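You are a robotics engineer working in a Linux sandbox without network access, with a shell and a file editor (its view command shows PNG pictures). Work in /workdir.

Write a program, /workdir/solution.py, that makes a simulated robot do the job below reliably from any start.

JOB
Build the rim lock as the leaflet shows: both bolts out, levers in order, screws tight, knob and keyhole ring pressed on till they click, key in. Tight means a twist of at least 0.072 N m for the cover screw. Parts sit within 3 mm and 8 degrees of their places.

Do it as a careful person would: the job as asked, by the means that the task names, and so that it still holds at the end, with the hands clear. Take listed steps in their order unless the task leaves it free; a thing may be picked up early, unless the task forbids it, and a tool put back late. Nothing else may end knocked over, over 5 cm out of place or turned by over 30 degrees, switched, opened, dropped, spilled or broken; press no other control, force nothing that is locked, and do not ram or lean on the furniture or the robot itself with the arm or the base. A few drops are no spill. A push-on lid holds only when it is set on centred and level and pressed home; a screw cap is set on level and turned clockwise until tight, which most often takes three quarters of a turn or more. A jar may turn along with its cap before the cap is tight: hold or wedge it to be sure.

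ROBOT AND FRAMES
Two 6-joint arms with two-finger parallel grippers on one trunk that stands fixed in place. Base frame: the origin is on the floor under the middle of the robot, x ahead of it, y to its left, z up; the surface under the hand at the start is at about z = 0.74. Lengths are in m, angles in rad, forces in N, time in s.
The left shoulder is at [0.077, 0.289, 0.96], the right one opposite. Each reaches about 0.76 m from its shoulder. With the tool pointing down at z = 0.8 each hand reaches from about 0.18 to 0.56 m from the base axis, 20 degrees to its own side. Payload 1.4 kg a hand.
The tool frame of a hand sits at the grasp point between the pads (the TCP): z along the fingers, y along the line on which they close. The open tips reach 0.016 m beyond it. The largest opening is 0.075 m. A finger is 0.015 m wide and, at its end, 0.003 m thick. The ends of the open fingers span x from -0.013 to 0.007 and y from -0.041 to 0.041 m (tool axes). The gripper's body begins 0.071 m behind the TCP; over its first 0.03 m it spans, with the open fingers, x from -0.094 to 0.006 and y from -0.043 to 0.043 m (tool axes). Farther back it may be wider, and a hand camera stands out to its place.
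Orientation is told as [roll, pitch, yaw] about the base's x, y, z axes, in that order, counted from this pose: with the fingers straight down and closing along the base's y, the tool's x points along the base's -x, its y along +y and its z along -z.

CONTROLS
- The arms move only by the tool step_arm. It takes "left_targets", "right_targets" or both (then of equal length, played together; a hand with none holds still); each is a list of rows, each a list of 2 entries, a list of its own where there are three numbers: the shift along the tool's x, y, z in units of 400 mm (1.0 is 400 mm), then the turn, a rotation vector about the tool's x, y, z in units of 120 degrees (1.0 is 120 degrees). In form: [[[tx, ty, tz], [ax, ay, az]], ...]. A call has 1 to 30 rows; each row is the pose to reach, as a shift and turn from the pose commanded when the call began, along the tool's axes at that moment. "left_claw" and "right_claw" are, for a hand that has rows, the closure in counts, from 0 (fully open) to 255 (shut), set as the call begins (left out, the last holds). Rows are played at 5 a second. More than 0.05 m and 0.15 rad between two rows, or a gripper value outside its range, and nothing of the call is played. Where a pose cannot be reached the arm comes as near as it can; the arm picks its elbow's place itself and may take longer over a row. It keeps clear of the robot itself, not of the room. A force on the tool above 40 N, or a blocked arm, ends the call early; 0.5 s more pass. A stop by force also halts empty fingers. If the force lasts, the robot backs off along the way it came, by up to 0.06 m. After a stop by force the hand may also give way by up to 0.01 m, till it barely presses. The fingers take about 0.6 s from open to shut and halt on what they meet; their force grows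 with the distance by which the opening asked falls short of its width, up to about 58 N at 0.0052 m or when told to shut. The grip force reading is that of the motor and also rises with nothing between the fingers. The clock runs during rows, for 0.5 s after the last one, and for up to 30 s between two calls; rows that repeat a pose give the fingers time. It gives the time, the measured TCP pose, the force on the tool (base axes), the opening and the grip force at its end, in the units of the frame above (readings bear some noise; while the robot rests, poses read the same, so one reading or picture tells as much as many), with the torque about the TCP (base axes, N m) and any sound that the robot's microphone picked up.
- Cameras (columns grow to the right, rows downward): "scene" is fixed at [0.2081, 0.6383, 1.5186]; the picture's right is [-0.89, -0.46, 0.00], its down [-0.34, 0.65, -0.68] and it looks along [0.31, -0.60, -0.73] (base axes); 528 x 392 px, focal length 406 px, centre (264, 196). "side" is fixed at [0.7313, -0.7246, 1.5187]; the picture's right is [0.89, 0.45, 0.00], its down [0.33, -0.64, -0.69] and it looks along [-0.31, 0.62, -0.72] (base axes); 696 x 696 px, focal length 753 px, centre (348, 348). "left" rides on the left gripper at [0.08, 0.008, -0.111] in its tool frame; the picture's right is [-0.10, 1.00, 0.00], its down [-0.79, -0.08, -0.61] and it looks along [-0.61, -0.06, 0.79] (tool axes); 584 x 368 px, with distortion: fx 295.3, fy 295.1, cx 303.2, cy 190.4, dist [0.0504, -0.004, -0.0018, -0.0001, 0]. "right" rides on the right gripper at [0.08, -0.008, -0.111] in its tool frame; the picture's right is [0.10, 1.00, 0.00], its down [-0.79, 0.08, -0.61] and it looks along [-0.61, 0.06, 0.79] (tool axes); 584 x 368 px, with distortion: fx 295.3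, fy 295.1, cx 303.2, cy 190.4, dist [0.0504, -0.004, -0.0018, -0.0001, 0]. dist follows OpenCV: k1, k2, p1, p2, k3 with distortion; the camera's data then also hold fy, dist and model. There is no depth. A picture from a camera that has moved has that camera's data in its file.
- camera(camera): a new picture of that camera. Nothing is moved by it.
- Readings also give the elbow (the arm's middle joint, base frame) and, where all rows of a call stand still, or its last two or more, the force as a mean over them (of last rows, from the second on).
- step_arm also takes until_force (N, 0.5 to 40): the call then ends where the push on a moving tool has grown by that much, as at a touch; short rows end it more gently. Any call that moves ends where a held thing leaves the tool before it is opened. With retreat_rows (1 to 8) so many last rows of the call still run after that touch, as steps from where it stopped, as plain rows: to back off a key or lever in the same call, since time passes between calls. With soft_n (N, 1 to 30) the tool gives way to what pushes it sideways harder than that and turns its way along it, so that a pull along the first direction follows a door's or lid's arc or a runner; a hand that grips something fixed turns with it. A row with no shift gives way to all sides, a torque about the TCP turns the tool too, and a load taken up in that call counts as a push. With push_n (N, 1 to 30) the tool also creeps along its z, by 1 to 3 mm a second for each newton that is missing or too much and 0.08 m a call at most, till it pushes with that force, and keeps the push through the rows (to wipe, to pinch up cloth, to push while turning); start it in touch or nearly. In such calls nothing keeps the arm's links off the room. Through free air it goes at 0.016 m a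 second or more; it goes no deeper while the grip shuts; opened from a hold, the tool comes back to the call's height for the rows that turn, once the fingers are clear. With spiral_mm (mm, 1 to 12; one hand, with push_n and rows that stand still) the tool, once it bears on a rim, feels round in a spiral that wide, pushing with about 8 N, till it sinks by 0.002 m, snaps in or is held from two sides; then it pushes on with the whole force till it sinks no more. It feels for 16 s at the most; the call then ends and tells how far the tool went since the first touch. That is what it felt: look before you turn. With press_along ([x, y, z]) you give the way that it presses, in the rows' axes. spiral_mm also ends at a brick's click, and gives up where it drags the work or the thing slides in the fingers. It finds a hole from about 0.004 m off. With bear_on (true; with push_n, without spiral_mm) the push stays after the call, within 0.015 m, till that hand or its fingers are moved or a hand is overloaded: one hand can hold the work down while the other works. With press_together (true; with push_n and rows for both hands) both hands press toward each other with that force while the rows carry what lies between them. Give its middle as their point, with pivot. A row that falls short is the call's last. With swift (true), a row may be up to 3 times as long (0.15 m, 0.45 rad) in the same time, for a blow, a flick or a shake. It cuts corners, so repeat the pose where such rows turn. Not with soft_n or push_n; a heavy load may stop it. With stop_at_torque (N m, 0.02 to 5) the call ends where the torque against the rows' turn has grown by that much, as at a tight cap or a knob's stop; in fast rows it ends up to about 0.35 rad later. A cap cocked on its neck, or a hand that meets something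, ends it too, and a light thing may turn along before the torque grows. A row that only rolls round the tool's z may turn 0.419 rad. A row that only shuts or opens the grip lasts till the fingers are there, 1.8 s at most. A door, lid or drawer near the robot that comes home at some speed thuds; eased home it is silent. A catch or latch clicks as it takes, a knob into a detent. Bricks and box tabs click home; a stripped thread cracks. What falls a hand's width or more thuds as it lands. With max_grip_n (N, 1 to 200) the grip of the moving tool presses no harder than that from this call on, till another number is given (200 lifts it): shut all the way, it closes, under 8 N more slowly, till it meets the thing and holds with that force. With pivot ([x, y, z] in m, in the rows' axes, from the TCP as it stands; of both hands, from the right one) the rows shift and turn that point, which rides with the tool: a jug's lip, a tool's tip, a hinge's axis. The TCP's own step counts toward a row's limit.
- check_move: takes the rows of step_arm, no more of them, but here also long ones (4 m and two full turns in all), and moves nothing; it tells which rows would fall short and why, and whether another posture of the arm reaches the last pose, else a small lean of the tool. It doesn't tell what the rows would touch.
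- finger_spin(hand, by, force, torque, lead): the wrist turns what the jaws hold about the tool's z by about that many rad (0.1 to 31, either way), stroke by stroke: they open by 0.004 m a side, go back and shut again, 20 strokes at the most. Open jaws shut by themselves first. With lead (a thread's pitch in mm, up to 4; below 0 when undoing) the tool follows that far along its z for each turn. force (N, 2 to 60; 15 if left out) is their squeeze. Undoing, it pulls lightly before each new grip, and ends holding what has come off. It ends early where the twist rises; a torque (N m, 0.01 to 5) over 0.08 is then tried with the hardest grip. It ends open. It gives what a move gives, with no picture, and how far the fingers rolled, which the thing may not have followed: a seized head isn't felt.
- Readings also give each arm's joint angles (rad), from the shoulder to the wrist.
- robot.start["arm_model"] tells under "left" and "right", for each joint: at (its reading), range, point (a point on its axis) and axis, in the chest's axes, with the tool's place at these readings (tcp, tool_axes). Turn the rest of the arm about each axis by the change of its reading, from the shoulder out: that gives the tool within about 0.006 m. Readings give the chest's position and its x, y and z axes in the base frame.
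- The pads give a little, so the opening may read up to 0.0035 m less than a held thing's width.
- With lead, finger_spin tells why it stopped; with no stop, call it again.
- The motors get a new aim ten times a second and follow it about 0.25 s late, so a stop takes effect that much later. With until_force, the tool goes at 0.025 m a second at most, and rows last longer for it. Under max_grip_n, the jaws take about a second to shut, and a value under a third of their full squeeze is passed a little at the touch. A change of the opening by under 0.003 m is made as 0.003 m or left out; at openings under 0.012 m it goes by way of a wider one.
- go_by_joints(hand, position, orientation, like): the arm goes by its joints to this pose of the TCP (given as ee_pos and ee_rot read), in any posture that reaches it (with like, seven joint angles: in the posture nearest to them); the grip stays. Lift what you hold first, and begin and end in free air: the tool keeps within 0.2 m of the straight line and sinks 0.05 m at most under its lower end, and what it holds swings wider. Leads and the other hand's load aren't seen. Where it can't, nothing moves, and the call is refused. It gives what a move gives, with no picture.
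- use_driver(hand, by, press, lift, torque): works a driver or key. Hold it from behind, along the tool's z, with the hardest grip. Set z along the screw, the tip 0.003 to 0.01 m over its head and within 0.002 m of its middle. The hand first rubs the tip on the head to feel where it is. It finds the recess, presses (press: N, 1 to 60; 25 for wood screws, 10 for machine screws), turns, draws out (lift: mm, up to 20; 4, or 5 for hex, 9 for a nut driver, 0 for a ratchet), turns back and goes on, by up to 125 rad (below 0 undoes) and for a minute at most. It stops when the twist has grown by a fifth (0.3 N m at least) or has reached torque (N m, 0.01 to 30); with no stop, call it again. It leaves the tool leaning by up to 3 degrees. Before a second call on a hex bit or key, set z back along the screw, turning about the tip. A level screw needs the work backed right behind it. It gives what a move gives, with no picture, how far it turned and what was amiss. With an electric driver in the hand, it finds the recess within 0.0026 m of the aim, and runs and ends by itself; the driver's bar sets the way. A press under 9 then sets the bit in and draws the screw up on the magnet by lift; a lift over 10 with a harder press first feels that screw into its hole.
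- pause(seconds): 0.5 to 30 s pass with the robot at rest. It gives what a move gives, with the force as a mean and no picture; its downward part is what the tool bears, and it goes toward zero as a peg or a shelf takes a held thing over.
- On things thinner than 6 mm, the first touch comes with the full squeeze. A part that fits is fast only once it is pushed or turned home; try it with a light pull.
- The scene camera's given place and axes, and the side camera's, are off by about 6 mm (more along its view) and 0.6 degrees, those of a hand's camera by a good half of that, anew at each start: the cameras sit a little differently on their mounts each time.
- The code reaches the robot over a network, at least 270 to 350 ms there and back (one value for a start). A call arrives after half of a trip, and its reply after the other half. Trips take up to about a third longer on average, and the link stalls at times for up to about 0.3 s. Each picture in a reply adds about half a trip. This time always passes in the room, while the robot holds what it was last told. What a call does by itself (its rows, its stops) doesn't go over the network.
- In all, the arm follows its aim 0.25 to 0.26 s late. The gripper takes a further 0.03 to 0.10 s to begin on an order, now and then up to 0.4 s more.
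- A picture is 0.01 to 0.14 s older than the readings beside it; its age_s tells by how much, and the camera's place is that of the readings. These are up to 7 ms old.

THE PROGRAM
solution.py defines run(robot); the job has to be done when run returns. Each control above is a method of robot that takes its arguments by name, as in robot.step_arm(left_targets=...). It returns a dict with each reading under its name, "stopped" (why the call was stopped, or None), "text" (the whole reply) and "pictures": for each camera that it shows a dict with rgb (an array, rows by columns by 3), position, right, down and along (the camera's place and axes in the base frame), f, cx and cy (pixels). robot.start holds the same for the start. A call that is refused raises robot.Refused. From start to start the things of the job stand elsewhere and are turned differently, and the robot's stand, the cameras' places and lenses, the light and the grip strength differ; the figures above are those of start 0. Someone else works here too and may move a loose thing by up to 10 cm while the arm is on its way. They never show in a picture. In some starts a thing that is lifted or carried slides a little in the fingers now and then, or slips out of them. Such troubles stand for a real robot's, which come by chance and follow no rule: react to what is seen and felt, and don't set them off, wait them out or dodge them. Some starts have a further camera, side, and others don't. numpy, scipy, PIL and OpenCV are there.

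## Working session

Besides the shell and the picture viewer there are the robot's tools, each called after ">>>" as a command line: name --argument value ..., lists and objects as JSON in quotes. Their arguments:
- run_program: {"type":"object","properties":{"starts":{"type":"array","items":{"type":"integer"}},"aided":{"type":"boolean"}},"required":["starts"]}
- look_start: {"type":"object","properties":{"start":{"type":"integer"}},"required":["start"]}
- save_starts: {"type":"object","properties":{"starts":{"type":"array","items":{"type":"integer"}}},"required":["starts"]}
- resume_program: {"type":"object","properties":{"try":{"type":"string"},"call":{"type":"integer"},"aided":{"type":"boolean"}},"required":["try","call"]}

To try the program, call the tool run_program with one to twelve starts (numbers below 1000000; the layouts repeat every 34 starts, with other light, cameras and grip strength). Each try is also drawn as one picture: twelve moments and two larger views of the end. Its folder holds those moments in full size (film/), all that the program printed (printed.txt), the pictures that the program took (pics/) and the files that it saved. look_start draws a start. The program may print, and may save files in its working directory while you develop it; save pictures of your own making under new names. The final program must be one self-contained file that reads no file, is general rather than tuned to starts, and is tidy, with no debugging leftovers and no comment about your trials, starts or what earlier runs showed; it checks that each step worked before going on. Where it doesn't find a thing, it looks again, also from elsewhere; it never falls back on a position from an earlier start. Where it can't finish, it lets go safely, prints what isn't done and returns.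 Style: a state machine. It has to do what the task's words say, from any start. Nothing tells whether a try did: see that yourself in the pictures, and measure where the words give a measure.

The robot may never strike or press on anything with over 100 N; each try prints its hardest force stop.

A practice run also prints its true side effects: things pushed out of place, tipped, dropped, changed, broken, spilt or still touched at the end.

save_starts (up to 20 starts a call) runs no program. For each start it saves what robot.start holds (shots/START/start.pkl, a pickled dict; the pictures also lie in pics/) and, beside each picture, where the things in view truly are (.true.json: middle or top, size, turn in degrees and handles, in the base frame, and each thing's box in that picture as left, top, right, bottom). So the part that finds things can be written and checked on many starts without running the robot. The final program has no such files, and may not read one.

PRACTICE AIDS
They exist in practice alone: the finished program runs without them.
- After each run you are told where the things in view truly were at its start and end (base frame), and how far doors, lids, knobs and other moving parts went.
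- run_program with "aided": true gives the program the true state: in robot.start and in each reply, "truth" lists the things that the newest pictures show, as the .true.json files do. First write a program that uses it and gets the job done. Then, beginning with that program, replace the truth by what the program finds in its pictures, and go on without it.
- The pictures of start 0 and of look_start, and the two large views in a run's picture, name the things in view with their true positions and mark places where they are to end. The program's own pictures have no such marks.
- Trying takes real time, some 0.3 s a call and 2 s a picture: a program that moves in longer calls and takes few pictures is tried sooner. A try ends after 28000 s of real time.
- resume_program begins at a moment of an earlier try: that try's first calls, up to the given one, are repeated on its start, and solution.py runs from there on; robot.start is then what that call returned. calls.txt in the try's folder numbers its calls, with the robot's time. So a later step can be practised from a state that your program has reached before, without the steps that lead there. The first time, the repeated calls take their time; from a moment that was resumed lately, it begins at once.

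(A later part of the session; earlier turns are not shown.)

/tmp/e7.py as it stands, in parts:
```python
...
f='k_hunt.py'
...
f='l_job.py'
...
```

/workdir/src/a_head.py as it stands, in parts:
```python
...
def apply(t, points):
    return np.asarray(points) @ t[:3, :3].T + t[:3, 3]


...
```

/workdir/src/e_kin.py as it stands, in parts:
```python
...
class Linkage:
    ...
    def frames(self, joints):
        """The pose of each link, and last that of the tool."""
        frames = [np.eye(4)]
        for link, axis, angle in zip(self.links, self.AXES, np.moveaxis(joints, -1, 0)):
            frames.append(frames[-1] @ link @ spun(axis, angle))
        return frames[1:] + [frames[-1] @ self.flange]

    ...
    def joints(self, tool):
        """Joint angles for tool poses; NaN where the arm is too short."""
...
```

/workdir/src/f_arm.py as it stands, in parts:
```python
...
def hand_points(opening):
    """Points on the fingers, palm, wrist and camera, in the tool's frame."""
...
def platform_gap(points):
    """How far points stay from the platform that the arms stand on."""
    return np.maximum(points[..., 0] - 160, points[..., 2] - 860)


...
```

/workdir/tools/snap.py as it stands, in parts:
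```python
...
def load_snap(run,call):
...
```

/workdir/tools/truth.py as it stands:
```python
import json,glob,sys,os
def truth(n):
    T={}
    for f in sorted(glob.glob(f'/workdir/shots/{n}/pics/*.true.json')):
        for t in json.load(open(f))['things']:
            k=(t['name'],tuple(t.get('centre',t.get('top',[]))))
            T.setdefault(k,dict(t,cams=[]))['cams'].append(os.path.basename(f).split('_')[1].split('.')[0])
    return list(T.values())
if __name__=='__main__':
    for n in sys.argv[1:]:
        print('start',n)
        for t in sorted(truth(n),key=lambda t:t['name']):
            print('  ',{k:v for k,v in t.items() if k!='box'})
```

```bash
cd /workdir && export OMP_NUM_THREADS=1; sed -n 9,11p runs/047_start135/calls.txt | cut -c1-400; grep -c . runs/047_start135/calls.txt; grep -l "robot's body" runs/*/log.txt | wc -l; grep -h "robot's body\|other arm\|other hand" runs/*/log.txt | cut -c1-220 | tail -30; cat > /tmp/t3.py <<'E'
import sys; sys.path.insert(0,'/workdir/tools')
from snap import *
np.set_printoptions(suppress=True,precision=0,linewidth=200)
for run,call,k in (('047_start135',9,0),('047_start135',158,1),('047_start136',60,1),('047_start134',1241,1)):
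    job=load_snap(run,call); arm=job.bench.arms[k]; T=arm.reading; pts=apply(T,hand_points(75)); q=arm.linkage.joints(T)
    F=arm.linkage.frames(q)
    print(run,call,'tcp',T[:3,3],'z',(T[:3,2]*100),'q',np.degrees(q),'gap',platform_gap(pts).min().round(),pts[platform_gap(pts).argmin()],'min x',pts[pts[:,0].argmin()],'links',[f[:3,3] for f in F[2:5]], 'other',job.bench.arms[1-k].reading[:3,3])
E
python3 /tmp/t3.py
```

```text
9 16.6 s step_arm
10 17.6 s step_arm
11 19.2 s step_arm
1289
8
 118  284.5    <step_arm {}> right hand out of reach, approached as far as the arm can: row 1 (row 1: the arm would meet the robot's body; short by 0.005 m and 0.0 rad) {}
 119  285.5    <step_arm {}> right hand out of reach, approached as far as the arm can: row 1 (row 1: the arm would meet the robot's body; short by 0.005 m and 0.0 rad) {}
 120  286.5    <step_arm {}> right hand out of reach, approached as far as the arm can: row 1 (row 1: the arm would meet the robot's body; short by 0.004 m and 0.0 rad) {}
 121  287.5    <step_arm {}> right hand out of reach, approached as far as the arm can: row 1 (row 1: the arm would meet the robot's body; short by 0.004 m and 0.0 rad) {}
 122  288.6    <step_arm {}> right hand out of reach, approached as far as the arm can: row 1 (row 1: the arm would meet the robot's body; short by 0.005 m and 0.0 rad) {}
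 123  289.8    <step_arm {}> right hand out of reach, approached as far as the arm can: row 2 (row 2: the arm would meet the robot's body; short by 0.006 m and 0.017 rad) {}
 154  332.1    <step_arm {}> left hand out of reach, approached as far as the arm can: row 25 (row 25: the arm would meet the other arm; short by 0.005 m and 0.035 rad) {}
 155  333.1    <step_arm {}> left hand out of reach, approached as far as the arm can: row 1 (row 1: the arm would meet the other arm; short by 0.011 m and 0.052 rad) {}
 160  339.9    <step_arm {}> left hand out of reach, approached as far as the arm can: row 5 (row 5: the arm would meet the other arm; short by 0.007 m and 0.017 rad) {}
 162  348.2    <step_arm {}> left hand out of reach, approached as far as the arm can: row 17 (row 17: the arm would meet the other arm; short by 0.006 m and 0.017 rad) {}
 163  349.2    <step_arm {}> left hand out of reach, approached as far as the arm can: row 1 (row 1: the arm would meet the other arm; short by 0.004 m and 0.017 rad) {}
 164  350.2    <step_arm {}> left hand out of reach, approached as far as the arm can: row 1 (row 1: the arm would meet the other arm; short by 0.005 m and 0.017 rad) {}
 165  351.3    <step_arm {}> left hand out of reach, approached as far as the arm can: row 1 (row 1: the arm would meet the other arm; short by 0.005 m and 0.017 rad) {}
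 166  352.3    <step_arm {}> left hand out of reach, approached as far as the arm can: row 1 (row 1: the arm would meet the other arm; short by 0.006 m and 0.017 rad) {}
 167  353.4    <step_arm {}> left hand out of reach, approached as far as the arm can: row 1 (row 1: the arm would meet the other arm; short by 0.005 m and 0.017 rad) {}
 168  354.5    <step_arm {}> left hand out of reach, approached as far as the arm can: row 1 (row 1: the arm would meet the other arm; short by 0.005 m and 0.017 rad) {}
 169  355.5    <step_arm {}> left hand out of reach, approached as far as the arm can: row 1 (row 1: the arm would meet the other arm; short by 0.005 m and 0.017 rad) {}
 170  356.6    <step_arm {}> left hand out of reach, approached as far as the arm can: row 1 (row 1: the arm would meet the other arm; short by 0.005 m and 0.017 rad) {}
 171  358.1    <step_arm {}> left hand out of reach, approached as far as the arm can: row 3 (row 3: the arm would meet the other arm; short by 0.007 m and 0.017 rad) {}
 179  379.2    <step_arm {}> left hand out of reach, approached as far as the arm can: row 15 (row 15: the arm would meet the other arm; short by 0.016 m and 0.017 rad) {}
 180  380.2    <step_arm {}> left hand out of reach, approached as far as the arm can: row 1 (row 1: the arm would meet the other arm; short by 0.015 m and 0.017 rad) {}
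   9   17.0    <step_arm {}> right hand out of reach, approached as far as the arm can: row 6 (row 6: the arm would meet the robot's body; short by 0.008 m and 0.017 rad) {}
 812 1956.6    <step_arm {}> left hand out of reach, approached as far as the arm can: row 3 (row 3: the arm would meet the robot's body; short by 0.007 m and 0.0 rad) {}
 520 1393.1    <step_arm {}> right hand out of reach, approached as far as the arm can: row 20 (row 20: the arm would meet the robot's body; short by 0.005 m and 0.122 rad) {}
 590 1581.3    <step_arm {}> left hand out of reach, approached as far as the arm can: row 16 (row 16: the arm would meet the robot's body; short by 0.005 m and 0.035 rad) {}
 751 2059.9    <step_arm {}> left hand out of reach, approached as far as the arm can: row 7 (row 7: the arm would meet the robot's body; short by 0.013 m and 0.052 rad) {}
1241 3221.3    <step_arm {}> left hand out of reach, approached as far as the arm can: row 11 (row 11: the arm would meet the robot's body; short by 0.012 m and 0.07 rad) {}
   9   16.6    <step_arm {}> right hand out of reach, approached as far as the arm can: row 12 (row 12: the arm would meet the robot's body; short by 0.013 m and 0.017 rad) {}
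 158  447.7    <step_arm {}> left hand out of reach, approached as far as the arm can: row 14 (row 14: the arm would meet the robot's body; short by 0.013 m and 0.0 rad) {}
  60  123.5    <step_arm {}> left hand out of reach, approached as far as the arm can: row 22 (row 22: the arm would meet the robot's body; short by 0.02 m and 0.07 rad) {}
047_start135 9 tcp [ 149. -262.  944.] z [ 13.  -6. -99.] q [ 18. -39.  34.  -1.  -5. -34.] gap 67.0 [ 157. -223.  927.] min x [  29. -246. 1061.] links [array([ -77., -345., 1166.]), array([ 161., -267., 1189.]), array([ 169., -264., 1115.])] other [230. 401. 960.]
047_start135 158 tcp [189. 330. 898.] z [-20.  28. -94.] q [ -7.  -5.  31. -12.  15.  -4.] gap 14.0 [173. 297. 874.] min x [ 108.  302. 1017.] links [array([  55.,  300., 1223.]), array([ 281.,  272., 1114.]), array([ 263.,  274., 1042.])] other [ 236. -391.  959.]
047_start136 60 tcp [213. 242. 980.] z [ 31.   9. -95.] q [ -55.  -39.   32.    1.   18. -103.] gap 102.0 [198. 279. 962.] min x [  63.  227. 1141.] links [array([ -25.,  421., 1164.]), array([ 119.,  216., 1197.]), array([ 123.,  210., 1123.])] other [ 231. -399.  961.]
047_start134 1241 tcp [135. 386. 922.] z [ 25.  -3. -97.] q [ 51. -38.  38.  -8. -12. -45.] gap 43.0 [130. 425. 903.] min x [   2.  401. 1024.] links [array([ -29.,  190., 1169.]), array([ 130.,  387., 1167.]), array([ 136.,  394., 1093.])] other [ 239. -402.  960.]
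```

```bash
cd /workdir && export OMP_NUM_THREADS=1; rm -f /tmp/a.png; timeout 400 python3 tools/mosaic.py 047_start145 100 830 -620 620 1.25; python3 tools/truth.py 9 | cut -c1-170
```

```text
start 9
   {'name': 'bevelled brass bolt', 'centre': [0.297, -0.055, 0.748], 'size': [0.145, 0.02, 0.016], 'yaw': 117.0, 'tilt': 0, 'foot_top_z': [0.74, 0.756], 'cams': ['left', 
   {'name': 'black lock cover', 'centre': [0.463, -0.339, 0.758], 'size': [0.15, 0.112, 0.014], 'yaw': -179.0, 'tilt': 7, 'foot_top_z': [0.74, 0.777], 'cams': ['left', 'r
   {'name': 'blue lock lever', 'centre': [0.495, 0.09, 0.755], 'size': [0.073, 0.028, 0.003], 'yaw': -90.0, 'tilt': 0, 'foot_top_z': [0.754, 0.757], 'cams': ['left', 'rig
   {'name': 'brass deadbolt', 'centre': [0.554, -0.054, 0.749], 'size': [0.116, 0.024, 0.019], 'yaw': 92.0, 'tilt': 0, 'foot_top_z': [0.74, 0.759], 'cams': ['left', 'righ
   {'name': 'brass follower', 'centre': [0.423, -0.517, 0.749], 'size': [0.018, 0.04, 0.018], 'yaw': -83.0, 'tilt': 0, 'foot_top_z': [0.74, 0.758], 'cams': ['left', 'righ
   {'name': 'brass keyhole ring', 'centre': [0.499, -0.228, 0.744], 'size': [0.033, 0.033, 0.009], 'yaw': 167.0, 'tilt': 0, 'foot_top_z': [0.74, 0.749], 'cams': ['left', 
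   {'name': 'brass knob rose', 'centre': [0.301, 0.082, 0.744], 'size': [0.046, 0.046, 0.008], 'yaw': -169.0, 'tilt': 0, 'foot_top_z': [0.74, 0.748], 'cams': ['left', 'ri
   {'name': 'cover screw', 'centre': [0.608, -0.083, 0.744], 'size': [0.009, 0.009, 0.018], 'yaw': -37.0, 'tilt': 79, 'foot_top_z': [0.737, 0.75], 'cams': ['left', 'right
   {'name': 'cover screw', 'centre': [0.408, 0.176, 0.743], 'size': [0.009, 0.009, 0.018], 'yaw': 160.0, 'tilt': 80, 'foot_top_z': [0.736, 0.751], 'cams': ['left', 'right
   {'name': 'green lock lever', 'centre': [0.611, 0.09, 0.755], 'size': [0.073, 0.028, 0.003], 'yaw': -90.0, 'tilt': 0, 'foot_top_z': [0.754, 0.757], 'cams': ['left', 'ri
   {'name': 'long bit key', 'centre': [0.319, 0.207, 0.743], 'size': [0.032, 0.014, 0.085], 'yaw': 40.0, 'tilt': 97, 'foot_top_z': [0.731, 0.755], 'cams': ['left', 'right
   {'name': 'red lock lever', 'centre': [0.553, 0.09, 0.755], 'size': [0.073, 0.028, 0.003], 'yaw': -90.0, 'tilt': 0, 'foot_top_z': [0.754, 0.757], 'cams': ['left', 'righ
   {'name': 'square spindle', 'centre': [0.499, 0.259, 0.771], 'size': [0.008, 0.008, 0.054], 'yaw': -109.0, 'tilt': 0, 'foot_top_z': [0.744, 0.798], 'cams': ['left', 'ri
   {'name': 'white china knob', 'centre': [0.717, 0.206, 0.764], 'size': [0.049, 0.049, 0.048], 'yaw': 106.0, 'tilt': 0, 'foot_top_z': [0.74, 0.788], 'cams': ['left', 'ri
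   {'name': 'white lock lever', 'centre': [0.437, 0.09, 0.755], 'size': [0.073, 0.028, 0.003], 'yaw': -90.0, 'tilt': 0, 'foot_top_z': [0.754, 0.757], 'cams': ['left', 'ri
   {'name': 'yellow lock lever', 'centre': [0.379, 0.09, 0.755], 'size': [0.073, 0.028, 0.003], 'yaw': -90.0, 'tilt': 0, 'foot_top_z': [0.754, 0.757], 'cams': ['left', 'r
```

View /tmp/a.png

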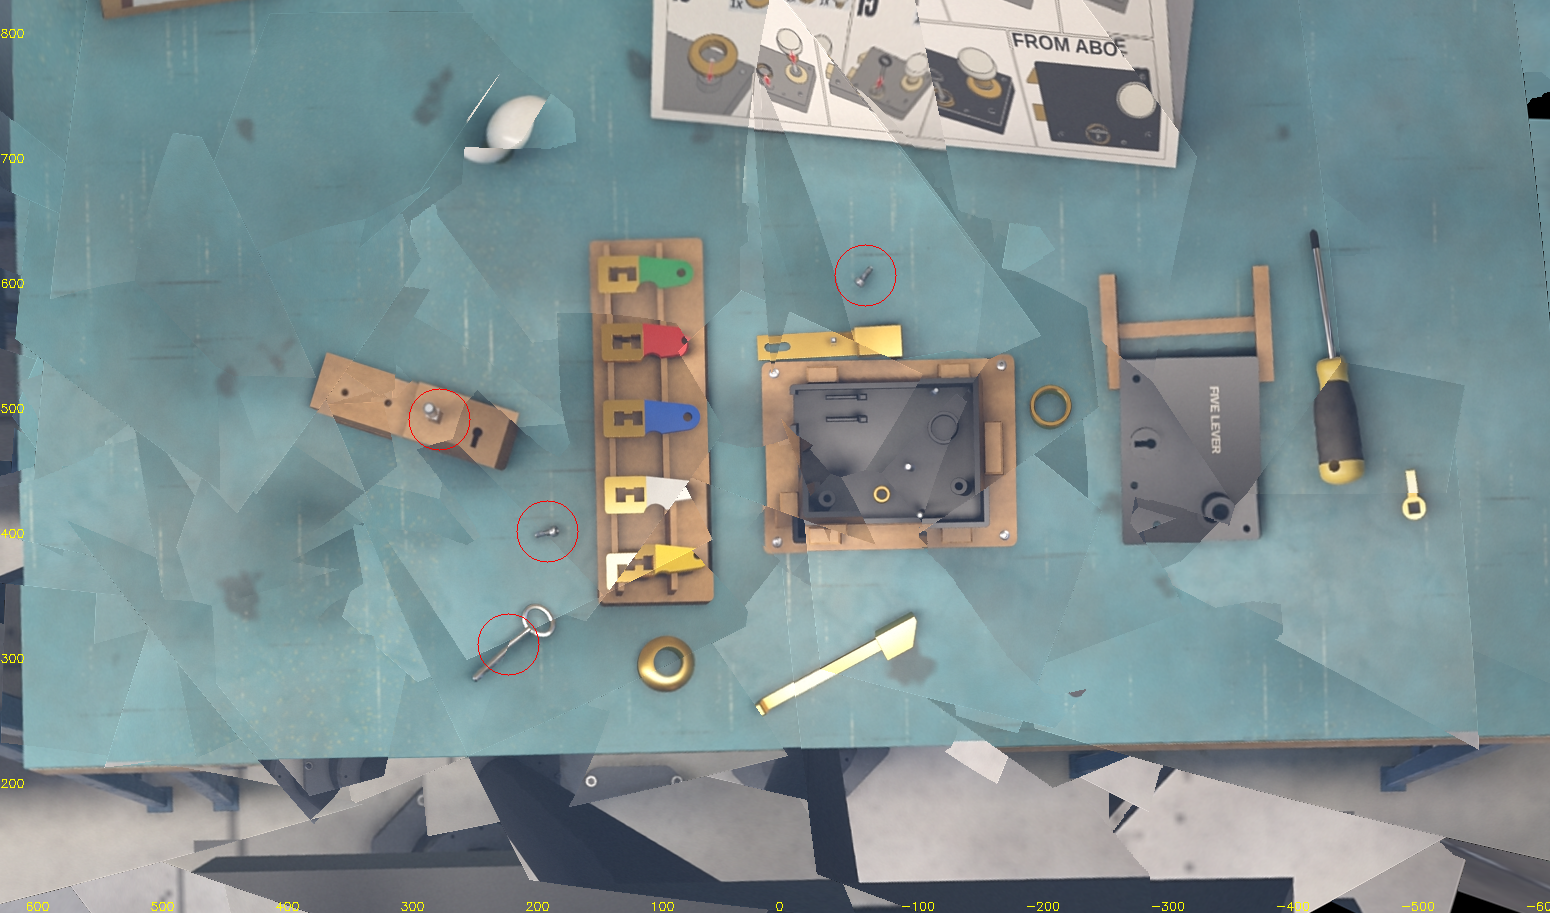

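```bash
cd /workdir && cat src/b_shape.py | sed -n 150,290p; cat src/d_view.py
```

```text
    def corners(self):
        return self.hull.points

    def creases(self):
        rows, hull = [], self.hull
        for i, neighbours in enumerate(hull.neighbors):
            for k, j in enumerate(neighbours):
                if i < j and hull.equations[i, :3] @ hull.equations[j, :3] < 0.85:
                    a, b = hull.points[np.delete(hull.simplices[i], k)]
                    rows += crease(a, b, hull.equations[i, :3], hull.equations[j, :3])
        return rows

    def horizon(self, eye):
        return np.zeros((0, 9))


def box(x0, x1, y0, y1, z0, z1):
    return Prism(rect(x0, x1, y0, y1), z0, z1)


def post(x, y, radius, z0, z1, bore=0.0, chamfer=0.0):
    top = [(radius, z1 - chamfer), (radius - chamfer, z1)] if chamfer else [(radius, z1)]
    return Lathe([(bore, z0), (radius, z0), *top, (bore, z1)], x, y)


class Shape:
    """A union of solids: its edges for the cameras, its voxels for hiding and clearance."""
    VOXEL = 0.5
    REACH = 12

    def __init__(self, *solids):
        self.solids = solids
        self.low = np.min([s.low for s in solids], axis=0)
        self.high = np.max([s.high for s in solids], axis=0)
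        self.centre = (self.low + self.high) / 2
        self.radius = np.linalg.norm(self.high - self.centre)
        self.origin = np.floor(self.low) - 1
        self.voxels = np.zeros((np.ceil(self.high + 1 - self.origin) / self.VOXEL).astype(int), bool)
        for solid in solids:
            first, last = (((v - self.origin) / self.VOXEL).astype(int) for v in (solid.low, solid.high))
            block = tuple(slice(a, b + 1) for a, b in zip(first, last))
            self.voxels[block] |= solid.contains(*[o + (i + 0.5) * self.VOXEL
                                                   for o, i in zip(self.origin, np.ogrid[block])])
        self.creases = self._outer_creases()
        self.corners = [solid.corners() for solid in solids]
        coarse = np.pad(self.voxels[::2, ::2, ::2], self.REACH)
        self.gaps = (ndimage.distance_transform_edt(~coarse) - 0.5).astype(np.float16)
        self.skin = np.argwhere(coarse & ~ndimage.binary_erosion(coarse)) - self.REACH + 0.25 + self.origin
        self.area = len(self.skin)
        self.skin = self.skin[np.random.default_rng(0).permutation(self.area)[:600]]

    def some(self, count):
        """Points spread over the surface."""
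        return self.skin[:count]

    def _outer_creases(self):
        """Keeps the ridges and furrows of the union and drops the seams between solids."""
        rows = np.array([row for solid in self.solids for row in solid.creases()]).reshape(-1, 12)
        points, a, b = rows[:, :3], rows[:, 6:9], rows[:, 9:]
        across, out = unit(a - b), unit(a + b)
        filled = [np.any([s.contains(*(points + 0.2 * d).T) for s in self.solids], axis=0)
                  for d in (out, across, -across)]
        ridge = ~filled[0] & ~filled[1] & ~filled[2]
        furrow_a, furrow_b = filled[0] & ~filled[1] & filled[2], filled[0] & filled[1] & ~filled[2]
        rows[furrow_a, 9:] *= -1
        rows[furrow_b, 6:9] *= -1
        return rows[ridge | furrow_a | furrow_b]

    def edges(self, eye):
        """Rows of point, tangent and outward direction of the edges that face the eye."""
        c = self.creases
        sight = unit(eye - c[:, :3])
        facing = np.maximum((c[:, 6:9] * sight).sum(1), (c[:, 9:] * sight).sum(1)) > 0.03
        c = c[facing]
        return np.vstack([np.c_[c[:, :6], unit(c[:, 6:9] + c[:, 9:])]] + [s.horizon(eye) for s in self.solids])

    def hides(self, points, eye):
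        """Tells which of the points the shape hides from the eye."""
        sight = unit(eye - points) + 1e-9
        spans = (np.array([self.low, self.high])[:, None] - points) / sight
        enter, leave = np.maximum(spans.min(0).max(1), 0.5), spans.max(0).min(1)
        hidden = enter < leave
        if hidden.any():
            steps = np.arange(0, (leave - enter)[hidden].max(), 0.8)
            depth = np.minimum(enter[hidden, None] + steps, leave[hidden, None])
            cells = (points[hidden, None] - self.origin + sight[hidden, None] * depth[..., None]) / self.VOXEL
            hidden[hidden] = self.voxels[tuple(cells.astype(np.int32).T)].any(0)
        return hidden

    def gap(self, points):
        """Distance of each point from the shape, cut off at REACH."""
        cells = np.rint(points - self.origin + self.REACH - 0.25).astype(int)
        near = ((cells >= 0) & (cells < self.gaps.shape)).all(-1)
        gaps = np.full(near.shape, float(self.REACH))
        gaps[near] = np.minimum(self.gaps[tuple(cells[near].T)], self.REACH)
        return gaps


class Sketch:
    """Lines that are always in plain sight."""

    def __init__(self, *lines):
        self.rows = np.array([np.r_[p, unit(b - a), 0, 0, 0] for line in map(np.array, lines)
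                              for a, b in zip(line, line[1:]) for p in between(a, b, 0.7)])

    def edges(self, eye):
        return self.rows

    def hides(self, points, eye):
        return np.zeros(len(points), bool)


class Group:
    """Some shapes, each at its pose, that move as one."""

    def __init__(self, *members):
        self.members = members

    def edges(self, eye):
        rows = [(shape.edges(apply(inv(where), eye)).reshape(-1, 3, 3), where) for shape, where in self.members]
        return np.vstack([r @ where[:3, :3].T + np.outer(X, where[:3, 3]) for r, where in rows]).reshape(-1, 9)

    def hides(self, points, eye):
        return np.any([shape.hides(apply(inv(where), points), apply(inv(where), eye)) for shape, where in self.members], axis=0)


def gaps(points, things):
    """The least distance of each point from some things, each given as a shape and its pose."""
    least = np.full(points.shape[:-1], float(Shape.REACH))
    low, high = (extreme(points.reshape(-1, 3), axis=0, initial=start) for extreme, start in ((np.min, 1e4), (np.max, -1e4)))
    for shape, where in things:
        middle, radius = apply(where, shape.centre), shape.radius + Shape.REACH
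        if np.linalg.norm(middle - np.clip(middle, low, high)) < radius:
            near = ((points - middle) ** 2).sum(-1) < radius ** 2
            least[near] = np.minimum(least[near], shape.gap(apply(inv(where), points[near])))
    return least


# ---------------------------------------------------------------- pictures and edge fitting

def sample(image, uv):
    """Bilinear samples of an image at an array of pixel positions."""
    count = uv[..., 0].size
    grid = np.zeros((count // 1024 + 1, 1024, 2), np.float32)
    grid.reshape(-1, 2)[:count] = uv.reshape(-1, 2)
    values = cv2.remap(image, grid, None, cv2.INTER_LINEAR, borderMode=cv2.BORDER_REPLICATE)
    return values.reshape(-1, *image.shape[2:])[:count].reshape(uv.shape[:-1] + image.shape[2:])


def colour_balance(rgb):
    """Gains that undo a camera's colour cast, judged by the greenest part of a picture, which is the table."""
    pixels = cv2.blur(rgb, (5, 5)).reshape(-1, 3) + 8.0
    green = pixels[:, 1] / pixels[:, 0]
    table = np.median(pixels[green > np.percentile(green, 75)], axis=0)
    return np.float32(TABLE_COLOUR * table[1] / table)


class View:
    """One picture of a hand camera, with the camera's pose and the hand's own shapes in its frame."""
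    COLOURS = np.array([[0.3, 0.55, 0.15], [0.6, -0.6, 0.0], [0.4, 0.4, -0.8]], np.float32)

    def __init__(self, picture, camera=None):
        self.picture, self.rgb = picture, picture["rgb"]
        self.focal = np.array([picture["f"], picture["fy"]])
        self.middle = np.array([picture["cx"], picture["cy"]]) - 0.5
        self.distortion = np.array(picture["dist"])
        self.camera, self.balance = camera, 1.0
        self.hand = []
        self.materials = None
        self.scene = {}

    @property
    def eye(self):
        return self.camera[:3, 3]

    def project(self, points):
        """Pixel positions; points out of sight land far outside the picture."""
        local = (points - self.eye) @ self.camera[:3, :3]
        xy = local[..., :2] / np.maximum(local[..., 2:], 1e-3)
        xy = np.clip(xy, -2, 2)
        x, y = xy[..., 0], xy[..., 1]
        k1, k2, p1, p2 = self.distortion[:4]
        r = x * x + y * y
        skew = np.stack([2 * p1 * x * y + p2 * (r + 2 * x * x), p1 * (r + 2 * y * y) + 2 * p2 * x * y], -1)
        return (xy * (1 + k1 * r + k2 * r * r)[..., None] + skew) * self.focal + self.middle

    def ground(self, height):
        """The point of a level plane that each pixel shows."""
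        uv = np.dstack(np.meshgrid(*map(np.arange, self.rgb.shape[1::-1])))
        xy = cv2.undistortPoints(((uv - self.middle) / self.focal).reshape(-1, 1, 2), np.eye(3), self.distortion)
        rays = np.dstack([xy.reshape(uv.shape), np.ones(uv.shape[:2])]) @ self.camera[:3, :3].T
        return self.eye + rays * (height - self.eye[2]) / np.minimum(rays[..., 2:], -0.05)

    def keep(self, things):
        """Makes it a picture to compare later ones with, by noting where the things now are."""
        self.scene = {thing: thing.where for thing in things}
        return self

    def shows(self, uv, margin=3):
        return ((uv > margin) & (uv < np.array(self.rgb.shape[1::-1]) - 1 - margin)).all(-1)

    def tints(self, blur):
        """Log of brightness, of green over red and of blue over green at each pixel."""
        rgb = (cv2.GaussianBlur(np.float32(self.rgb), (0, 0), blur) + 8) * self.balance
        r, g, b = np.moveaxis(np.log(np.minimum(rgb, 255 * np.min(self.balance))), -1, 0)
        return np.dstack([(r + g + b) / 3, g - r, b - g])

    def slopes(self, cue, coarse):
        """Gradients as a tensor per pixel, scaled so that the picture's grain is about 1.

        The cue "shade" takes brightness and colour, "tint" only the table's green, which
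        passes over the highlights on steel.
        """
        if coarse:
            tensor = self.slopes(cue, False)
            return cv2.GaussianBlur(tensor / (1 + (tensor[..., :1] + tensor[..., 2:]) / 30), (0, 0), 1.0)
        if cue == "shade":
            image = cv2.GaussianBlur(self.rgb.astype(np.float32), (0, 0), 0.7) @ self.COLOURS.T
            least = 0.004 * cv2.GaussianBlur(image[..., 0], (0, 0), 4)[..., None] + 0.1
        else:
            image, least = self.tints(0.9)[..., 1:] * np.float32([1, 0]), 0.002
        gx, gy = (cv2.Scharr(image, cv2.CV_32F, *d) / 32 for d in ((1, 0), (0, 1)))
        scale = np.hypot(1.5 * np.median(np.abs(gx[:150:2, ::2]), axis=(0, 1)), least).astype(np.float32) * 1.7
        gx, gy = gx / scale, gy / scale
        return np.dstack([np.einsum("ijk,ijk->ij", a, b) for a, b in ((gx, gx), (gx, gy), (gy, gy))])

    def contrast(self, uv, normals, cue, coarse=False):
        """Strength of the edge that runs across each normal, less that of one along it."""
        xx, xy, yy = np.moveaxis(sample(self.slopes(cue, coarse), uv), -1, 0)
        u, v = np.moveaxis(normals.astype(np.float32), -1, 0)
        across = np.maximum(xx * (u * u) + xy * (2 * u * v) + yy * (v * v), 0)
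        return np.maximum(np.sqrt(across) - np.sqrt(np.maximum(xx + yy - across, 0)), 0)

    def hand_shapes(self):
        return [(shape, self.camera @ where) for shape, where in self.hand]

    def sees(self, points, things=()):
        """Tells which points lie in the picture, hidden neither by the hand nor by the things."""
        seen = self.shows(self.project(points))
        for shape, where in [*self.hand_shapes(), *things]:
            back = inv(where)
            seen[seen] = ~shape.hides(apply(back, points[seen]), apply(back, self.eye))
        return seen

    def visible_edges(self, shape, where, others=(), most=10000):
        """Points and tangents, in the shape's frame, of its edges that this picture shows."""
        rows = shape.edges(apply(inv(where), self.eye))
        rows = rows[::len(rows) // most + 1]
        probes = apply(where, rows[:, :3] + 0.5 * rows[:, 6:])
        rows = rows[self.sees(probes, [(shape, where), *others]) & (probes[:, 2] > TABLE - 3)]
        return rows[:, :3], rows[:, 3:6]

    def outline(self, points, tangents):
        """Pixel positions, unit normals and lengths in pixels of edge pieces."""
        uv = self.project(points)
        along = self.project(points + tangents) - uv
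        return uv, unit(along[..., ::-1] * (1, -1)), np.linalg.norm(along, axis=-1)

    def edge_offsets(self, uv, normals, spread, cue):
        """How far along each normal the picture's nearest edge lies, and how far to trust it."""
        steps = np.arange(-np.ceil(2.5 * spread + 1), np.ceil(2.5 * spread + 1) + 0.1, 0.5)
        across = normals[:, None]
        line, along = uv[:, None] + across * steps[:, None], across[..., ::-1] * (1, -1)
        profile = sum(self.contrast(line + s * along, across, cue) for s in (-1, 0, 1)) / 3
        before, here, after = profile[:, :-4], profile[:, 2:-2], profile[:, 4:]
        peak = (here >= profile[:, 1:-3]) & (here > profile[:, 3:-1]) & (here > np.maximum(before, after))
        offsets = steps[2:-2] + 0.5 * (after - before) / np.maximum(2 * here - before - after, 1e-6)
        votes = peak * np.sqrt(here) * here ** 2 / (here ** 2 + 6) * np.exp(-0.5 * (offsets / spread) ** 2)
        return (votes * np.where(peak, offsets, 0)).sum(1) / (votes.sum(1) + 1e-9), votes.sum(1) / (votes.sum(1) + 0.7)
```

```bash
cd /workdir && export OMP_NUM_THREADS=1; rm -f /tmp/a.png; timeout 400 python3 tools/mosaic.py 047_start134 100 500 -350 350 2.2; cat src/d_wfit.py src/h_calib.py
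```

```text
def twist_about(frame, twist):
    """The motion, in the base frame, of a twist given in the axes of `frame`."""
    return frame @ pose(twist[:3], rot(twist[3:])) @ inv(frame)


def pixel_motion(view, points, frame):
    """How the points' pixels move with each of the six parts of a twist."""
    axes = frame[:3, :3].T
    moves = [*axes, *np.cross(axes[:, None], points - frame[:3, 3])]
    uv = view.project(points)
    return np.stack([(view.project(points + 1e-3 * move) - uv) * 1e3 for move in moves], -1)


class Match:
    """Lays a shape's edges over those in some pictures."""

    def __init__(self, views, shape, others=(), cue="shade"):
        self.views, self.shape, self.others, self.cue = views, shape, others, cue
        self.covariance = None

    def _edges(self, where, most):
        """For each picture, up to `most` of the visible edge pieces in the shape's own frame."""
        for view in self.views:
            points, tangents = view.visible_edges(self.shape, where, self.others, most)
            if len(points) > 5:
                yield view, points, tangents

    def search(self, guess, frame, *ranges):
        """The best of the poses on a grid of twists (six ranges, in mm and degrees) about `frame`."""
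        twists = np.array(list(itertools.product(*ranges))) * sigmas(1, 1)
        total = -1e-4 * np.linalg.norm(twists, axis=1)
        for view, points, tangents in self._edges(guess, 500):
            points, tangents = apply(guess, points), tangents @ guess[:3, :3].T
            uv, normals, lengths = view.outline(points, tangents)
            motion = pixel_motion(view, points, frame).reshape(-1, 6)
            for chunk in np.array_split(np.arange(len(twists)), len(twists) // 2000 + 1):
                moved = uv + (twists[chunk] @ motion.T).reshape(len(chunk), -1, 2)
                contrast = view.contrast(moved, normals, self.cue, coarse=True)
                total[chunk] += (contrast / (contrast + 2)) @ np.minimum(lengths, 1.5)
        return twist_about(frame, twists[total.argmax()]) @ guess

    def refine(self, guess, frame, doubt, spreads=(2.5, 1.5, 1, 0.7, 0.7)):
        """Least-squares pose near the guess; `doubt` holds the guess's spread in the axes of `frame`."""
        twist, where = np.zeros(6), guess
        for step, spread in enumerate(spreads):
            if step in (0, len(spreads) - 2):
                edges = list(self._edges(where, 2500))
            normal, pull = np.diag(doubt ** -2.0), -twist / doubt ** 2
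            for view, points, tangents in edges:
                points = apply(where, points)
                uv, normals, lengths = view.outline(points, tangents @ where[:3, :3].T)
                offsets, trust = view.edge_offsets(uv, normals, spread, self.cue)
                rows = np.einsum("nik,ni->nk", pixel_motion(view, points, frame), normals)
                weights = trust * np.minimum(lengths, 1.5) / (2 + spread ** 2)
                normal += (rows.T * weights) @ rows
                pull += rows.T @ (weights * offsets)
            twist += np.linalg.solve(normal, pull * (1.5 if step < len(spreads) - 1 else 1))
            where = twist_about(frame, twist) @ guess
        axes = np.kron(np.eye(2), frame[:3, :3])
        self.covariance = axes @ np.linalg.inv(normal) @ axes.T
        return where

    def ribbing(self, view, where):
        """A factor for how plainly a picture shows the coils of a spring; 1 if it cannot tell."""
        if self.shape is not SPRING or np.linalg.norm(view.eye - where[:3, 3]) > 280:
            return 1.0
        points = apply(where, [(x, 0, z) for x in (-2, 0, 2) for z in steps(9, 0.5)])
        uv, normals, _ = view.outline(points, where[:3, 2])
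        contrast = view.contrast(uv, normals[:, ::-1] * (1, -1), "shade")[view.sees(points, self.others)]
        return (np.sum(0.3 + 2.5 * contrast / (contrast + 3)) + 10) / (len(contrast) + 10)

    def score(self, where):
        """The share, from 0 to 1, of the shape's visible edges that the pictures bear out."""
        found, expected = 0.0, 15.0
        for view, points, tangents in self._edges(where, 1500):
            uv, normals, lengths = view.outline(apply(where, points), tangents @ where[:3, :3].T)
            found += view.edge_offsets(uv, normals, 0.7, self.cue)[1] @ np.minimum(lengths, 1.5) * self.ribbing(view, where)
            expected += np.minimum(lengths, 1.5).sum()
        return found / expected


# ---------------------------------------------------------------- calibration against the things on the bench

class Sighting:
    """A thing's pose relative to the camera, as one picture has it."""
    UNMODELLED = sigmas(0.4, 0.4)

    def __init__(self, match, thing, found):
        self.view, self.thing, self.score = match.views[0], thing, match.score(found)
        self.seen = inv(self.view.camera) @ found
        by_size = np.r_[(apply(found, thing.shape.centre) - self.view.eye) * 0.5 / thing.shape.radius, 0, 0, 0]
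        self.weight = np.linalg.inv(2 * match.covariance + np.diag(self.UNMODELLED ** 2) + np.outer(by_size, by_size))

    def miss(self, errors):
        camera = self.view.arm.camera(self.view.reading, errors)
        return twist_between(self.thing.where, camera @ self.seen, self.thing.shape.centre)


def first_sighting(case, view):
    """Sights the case from a camera whose own pose is known only roughly."""
    fits = []
    for _, place in likely_places(case, pose(), [view], [], 1):
        middle = apply(place, CASE.centre)
        along, distance = unit(middle - view.eye), np.linalg.norm(middle - view.eye)
        across = unit(np.cross(along, view.camera[:3, 1]))
        frame = pose(middle, np.c_[across, np.cross(along, across), along])
        for flip in (0, 180):
            match = Match([view], CASE)
            found = match.search(place @ flat(0, 0, 0, flip), frame, steps(10, 2), steps(10, 2),
                                 steps(0.081, 0.02) * distance, steps(4, 4), steps(4, 4), steps(4, 2))
            found = match.refine(match.refine(found, frame, sigmas(15, 4)), frame, sigmas(15, 4))
            fits.append(Sighting(match, case, found))
    fits.sort(key=lambda fit: -fit.score)
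    return fits[0] if fits and fits[0].score > max(0.28, 1.12 * fits[1].score) else None


def next_sighting(thing, view, others):
    """Sights a thing whose place is known to some millimetres."""
    if view.sees(apply(thing.where, thing.shape.some(40)), others).mean() < 0.5:
        return None
    match, frame = Match([view], thing.shape, others, thing.cue), pose(apply(thing.where, thing.shape.centre))
    found = match.search(thing.where, frame, steps(7, 1), steps(7, 1), steps(4, 2), [0], [0], steps(1, 1))
    sighting = Sighting(match, thing, match.refine(found, frame, sigmas(6, 1.5)))
    return sighting if sighting.score > 0.33 else None


def adjust(arms, sightings):
    """Sets the arms' errors and the things' poses so that all sightings agree."""
    things = list(dict.fromkeys(s.thing for s in sightings))
    doubts = [Arm.ERROR_DOUBT] * len(arms) + [thing.looseness * (10, 10, 1, 1, 1, 1) for thing in things]
    doubt = np.concatenate(doubts)
    slots = dict(zip([*arms, *things], np.split(np.arange(len(doubt)), np.cumsum([len(d) for d in doubts]))))
    state = np.concatenate([*[arm.errors for arm in arms], np.zeros(6 * len(things))])
    for thing in things:
        thing.where = thing.at_rest(thing.where)
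    for tolerance in (1e4, 100, 20, 8, 8):
        normal, pull = np.diag(doubt ** -2.0), -state / doubt ** 2
        for s in sightings:
            errors, rows = s.view.arm.errors, np.zeros((6, len(doubt)))
            miss = s.miss(errors)
            rows[:, slots[s.thing]] = -np.eye(6)
            for slot, step in zip(slots[s.view.arm], np.diag(Arm.ERROR_DOUBT / 100)):
                rows[:, slot] = (s.miss(errors + step) - miss) / step.sum()
            weight = s.weight / (1 + miss @ s.weight @ miss / tolerance)
            normal += rows.T @ weight @ rows
            pull -= rows.T @ weight @ miss
        step = np.linalg.solve(normal, pull)
        state += step
        for arm in arms:
            arm.errors = state[slots[arm]].copy()
        for thing in things:
            thing.where = nudged(thing.where, step[slots[thing]], apply(thing.where, thing.shape.centre))


def varied_vantages(arm, spot, count):
    """Poses that look at a spot from postures as unlike one another as can be, in a short round."""
    tools, slants = map(np.concatenate, zip(*[arm.vantages(spot, [d]) for d in (230, 290, 360, 430)]))
    tools = tools[slants <= max(45, np.median(slants))]
    joints = arm.rough_joints(tools) * (2, 1.5, 1.5, 1, 1.5, 0.6)
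    chosen = [np.argmin(arm.effort(tools))]
    while len(chosen) < count:
        chosen.append(np.linalg.norm(joints[:, None] - joints[chosen], axis=2).min(1).argmax())
    return tools[sorted(chosen, key=lambda k: joints[k, 5])]
```

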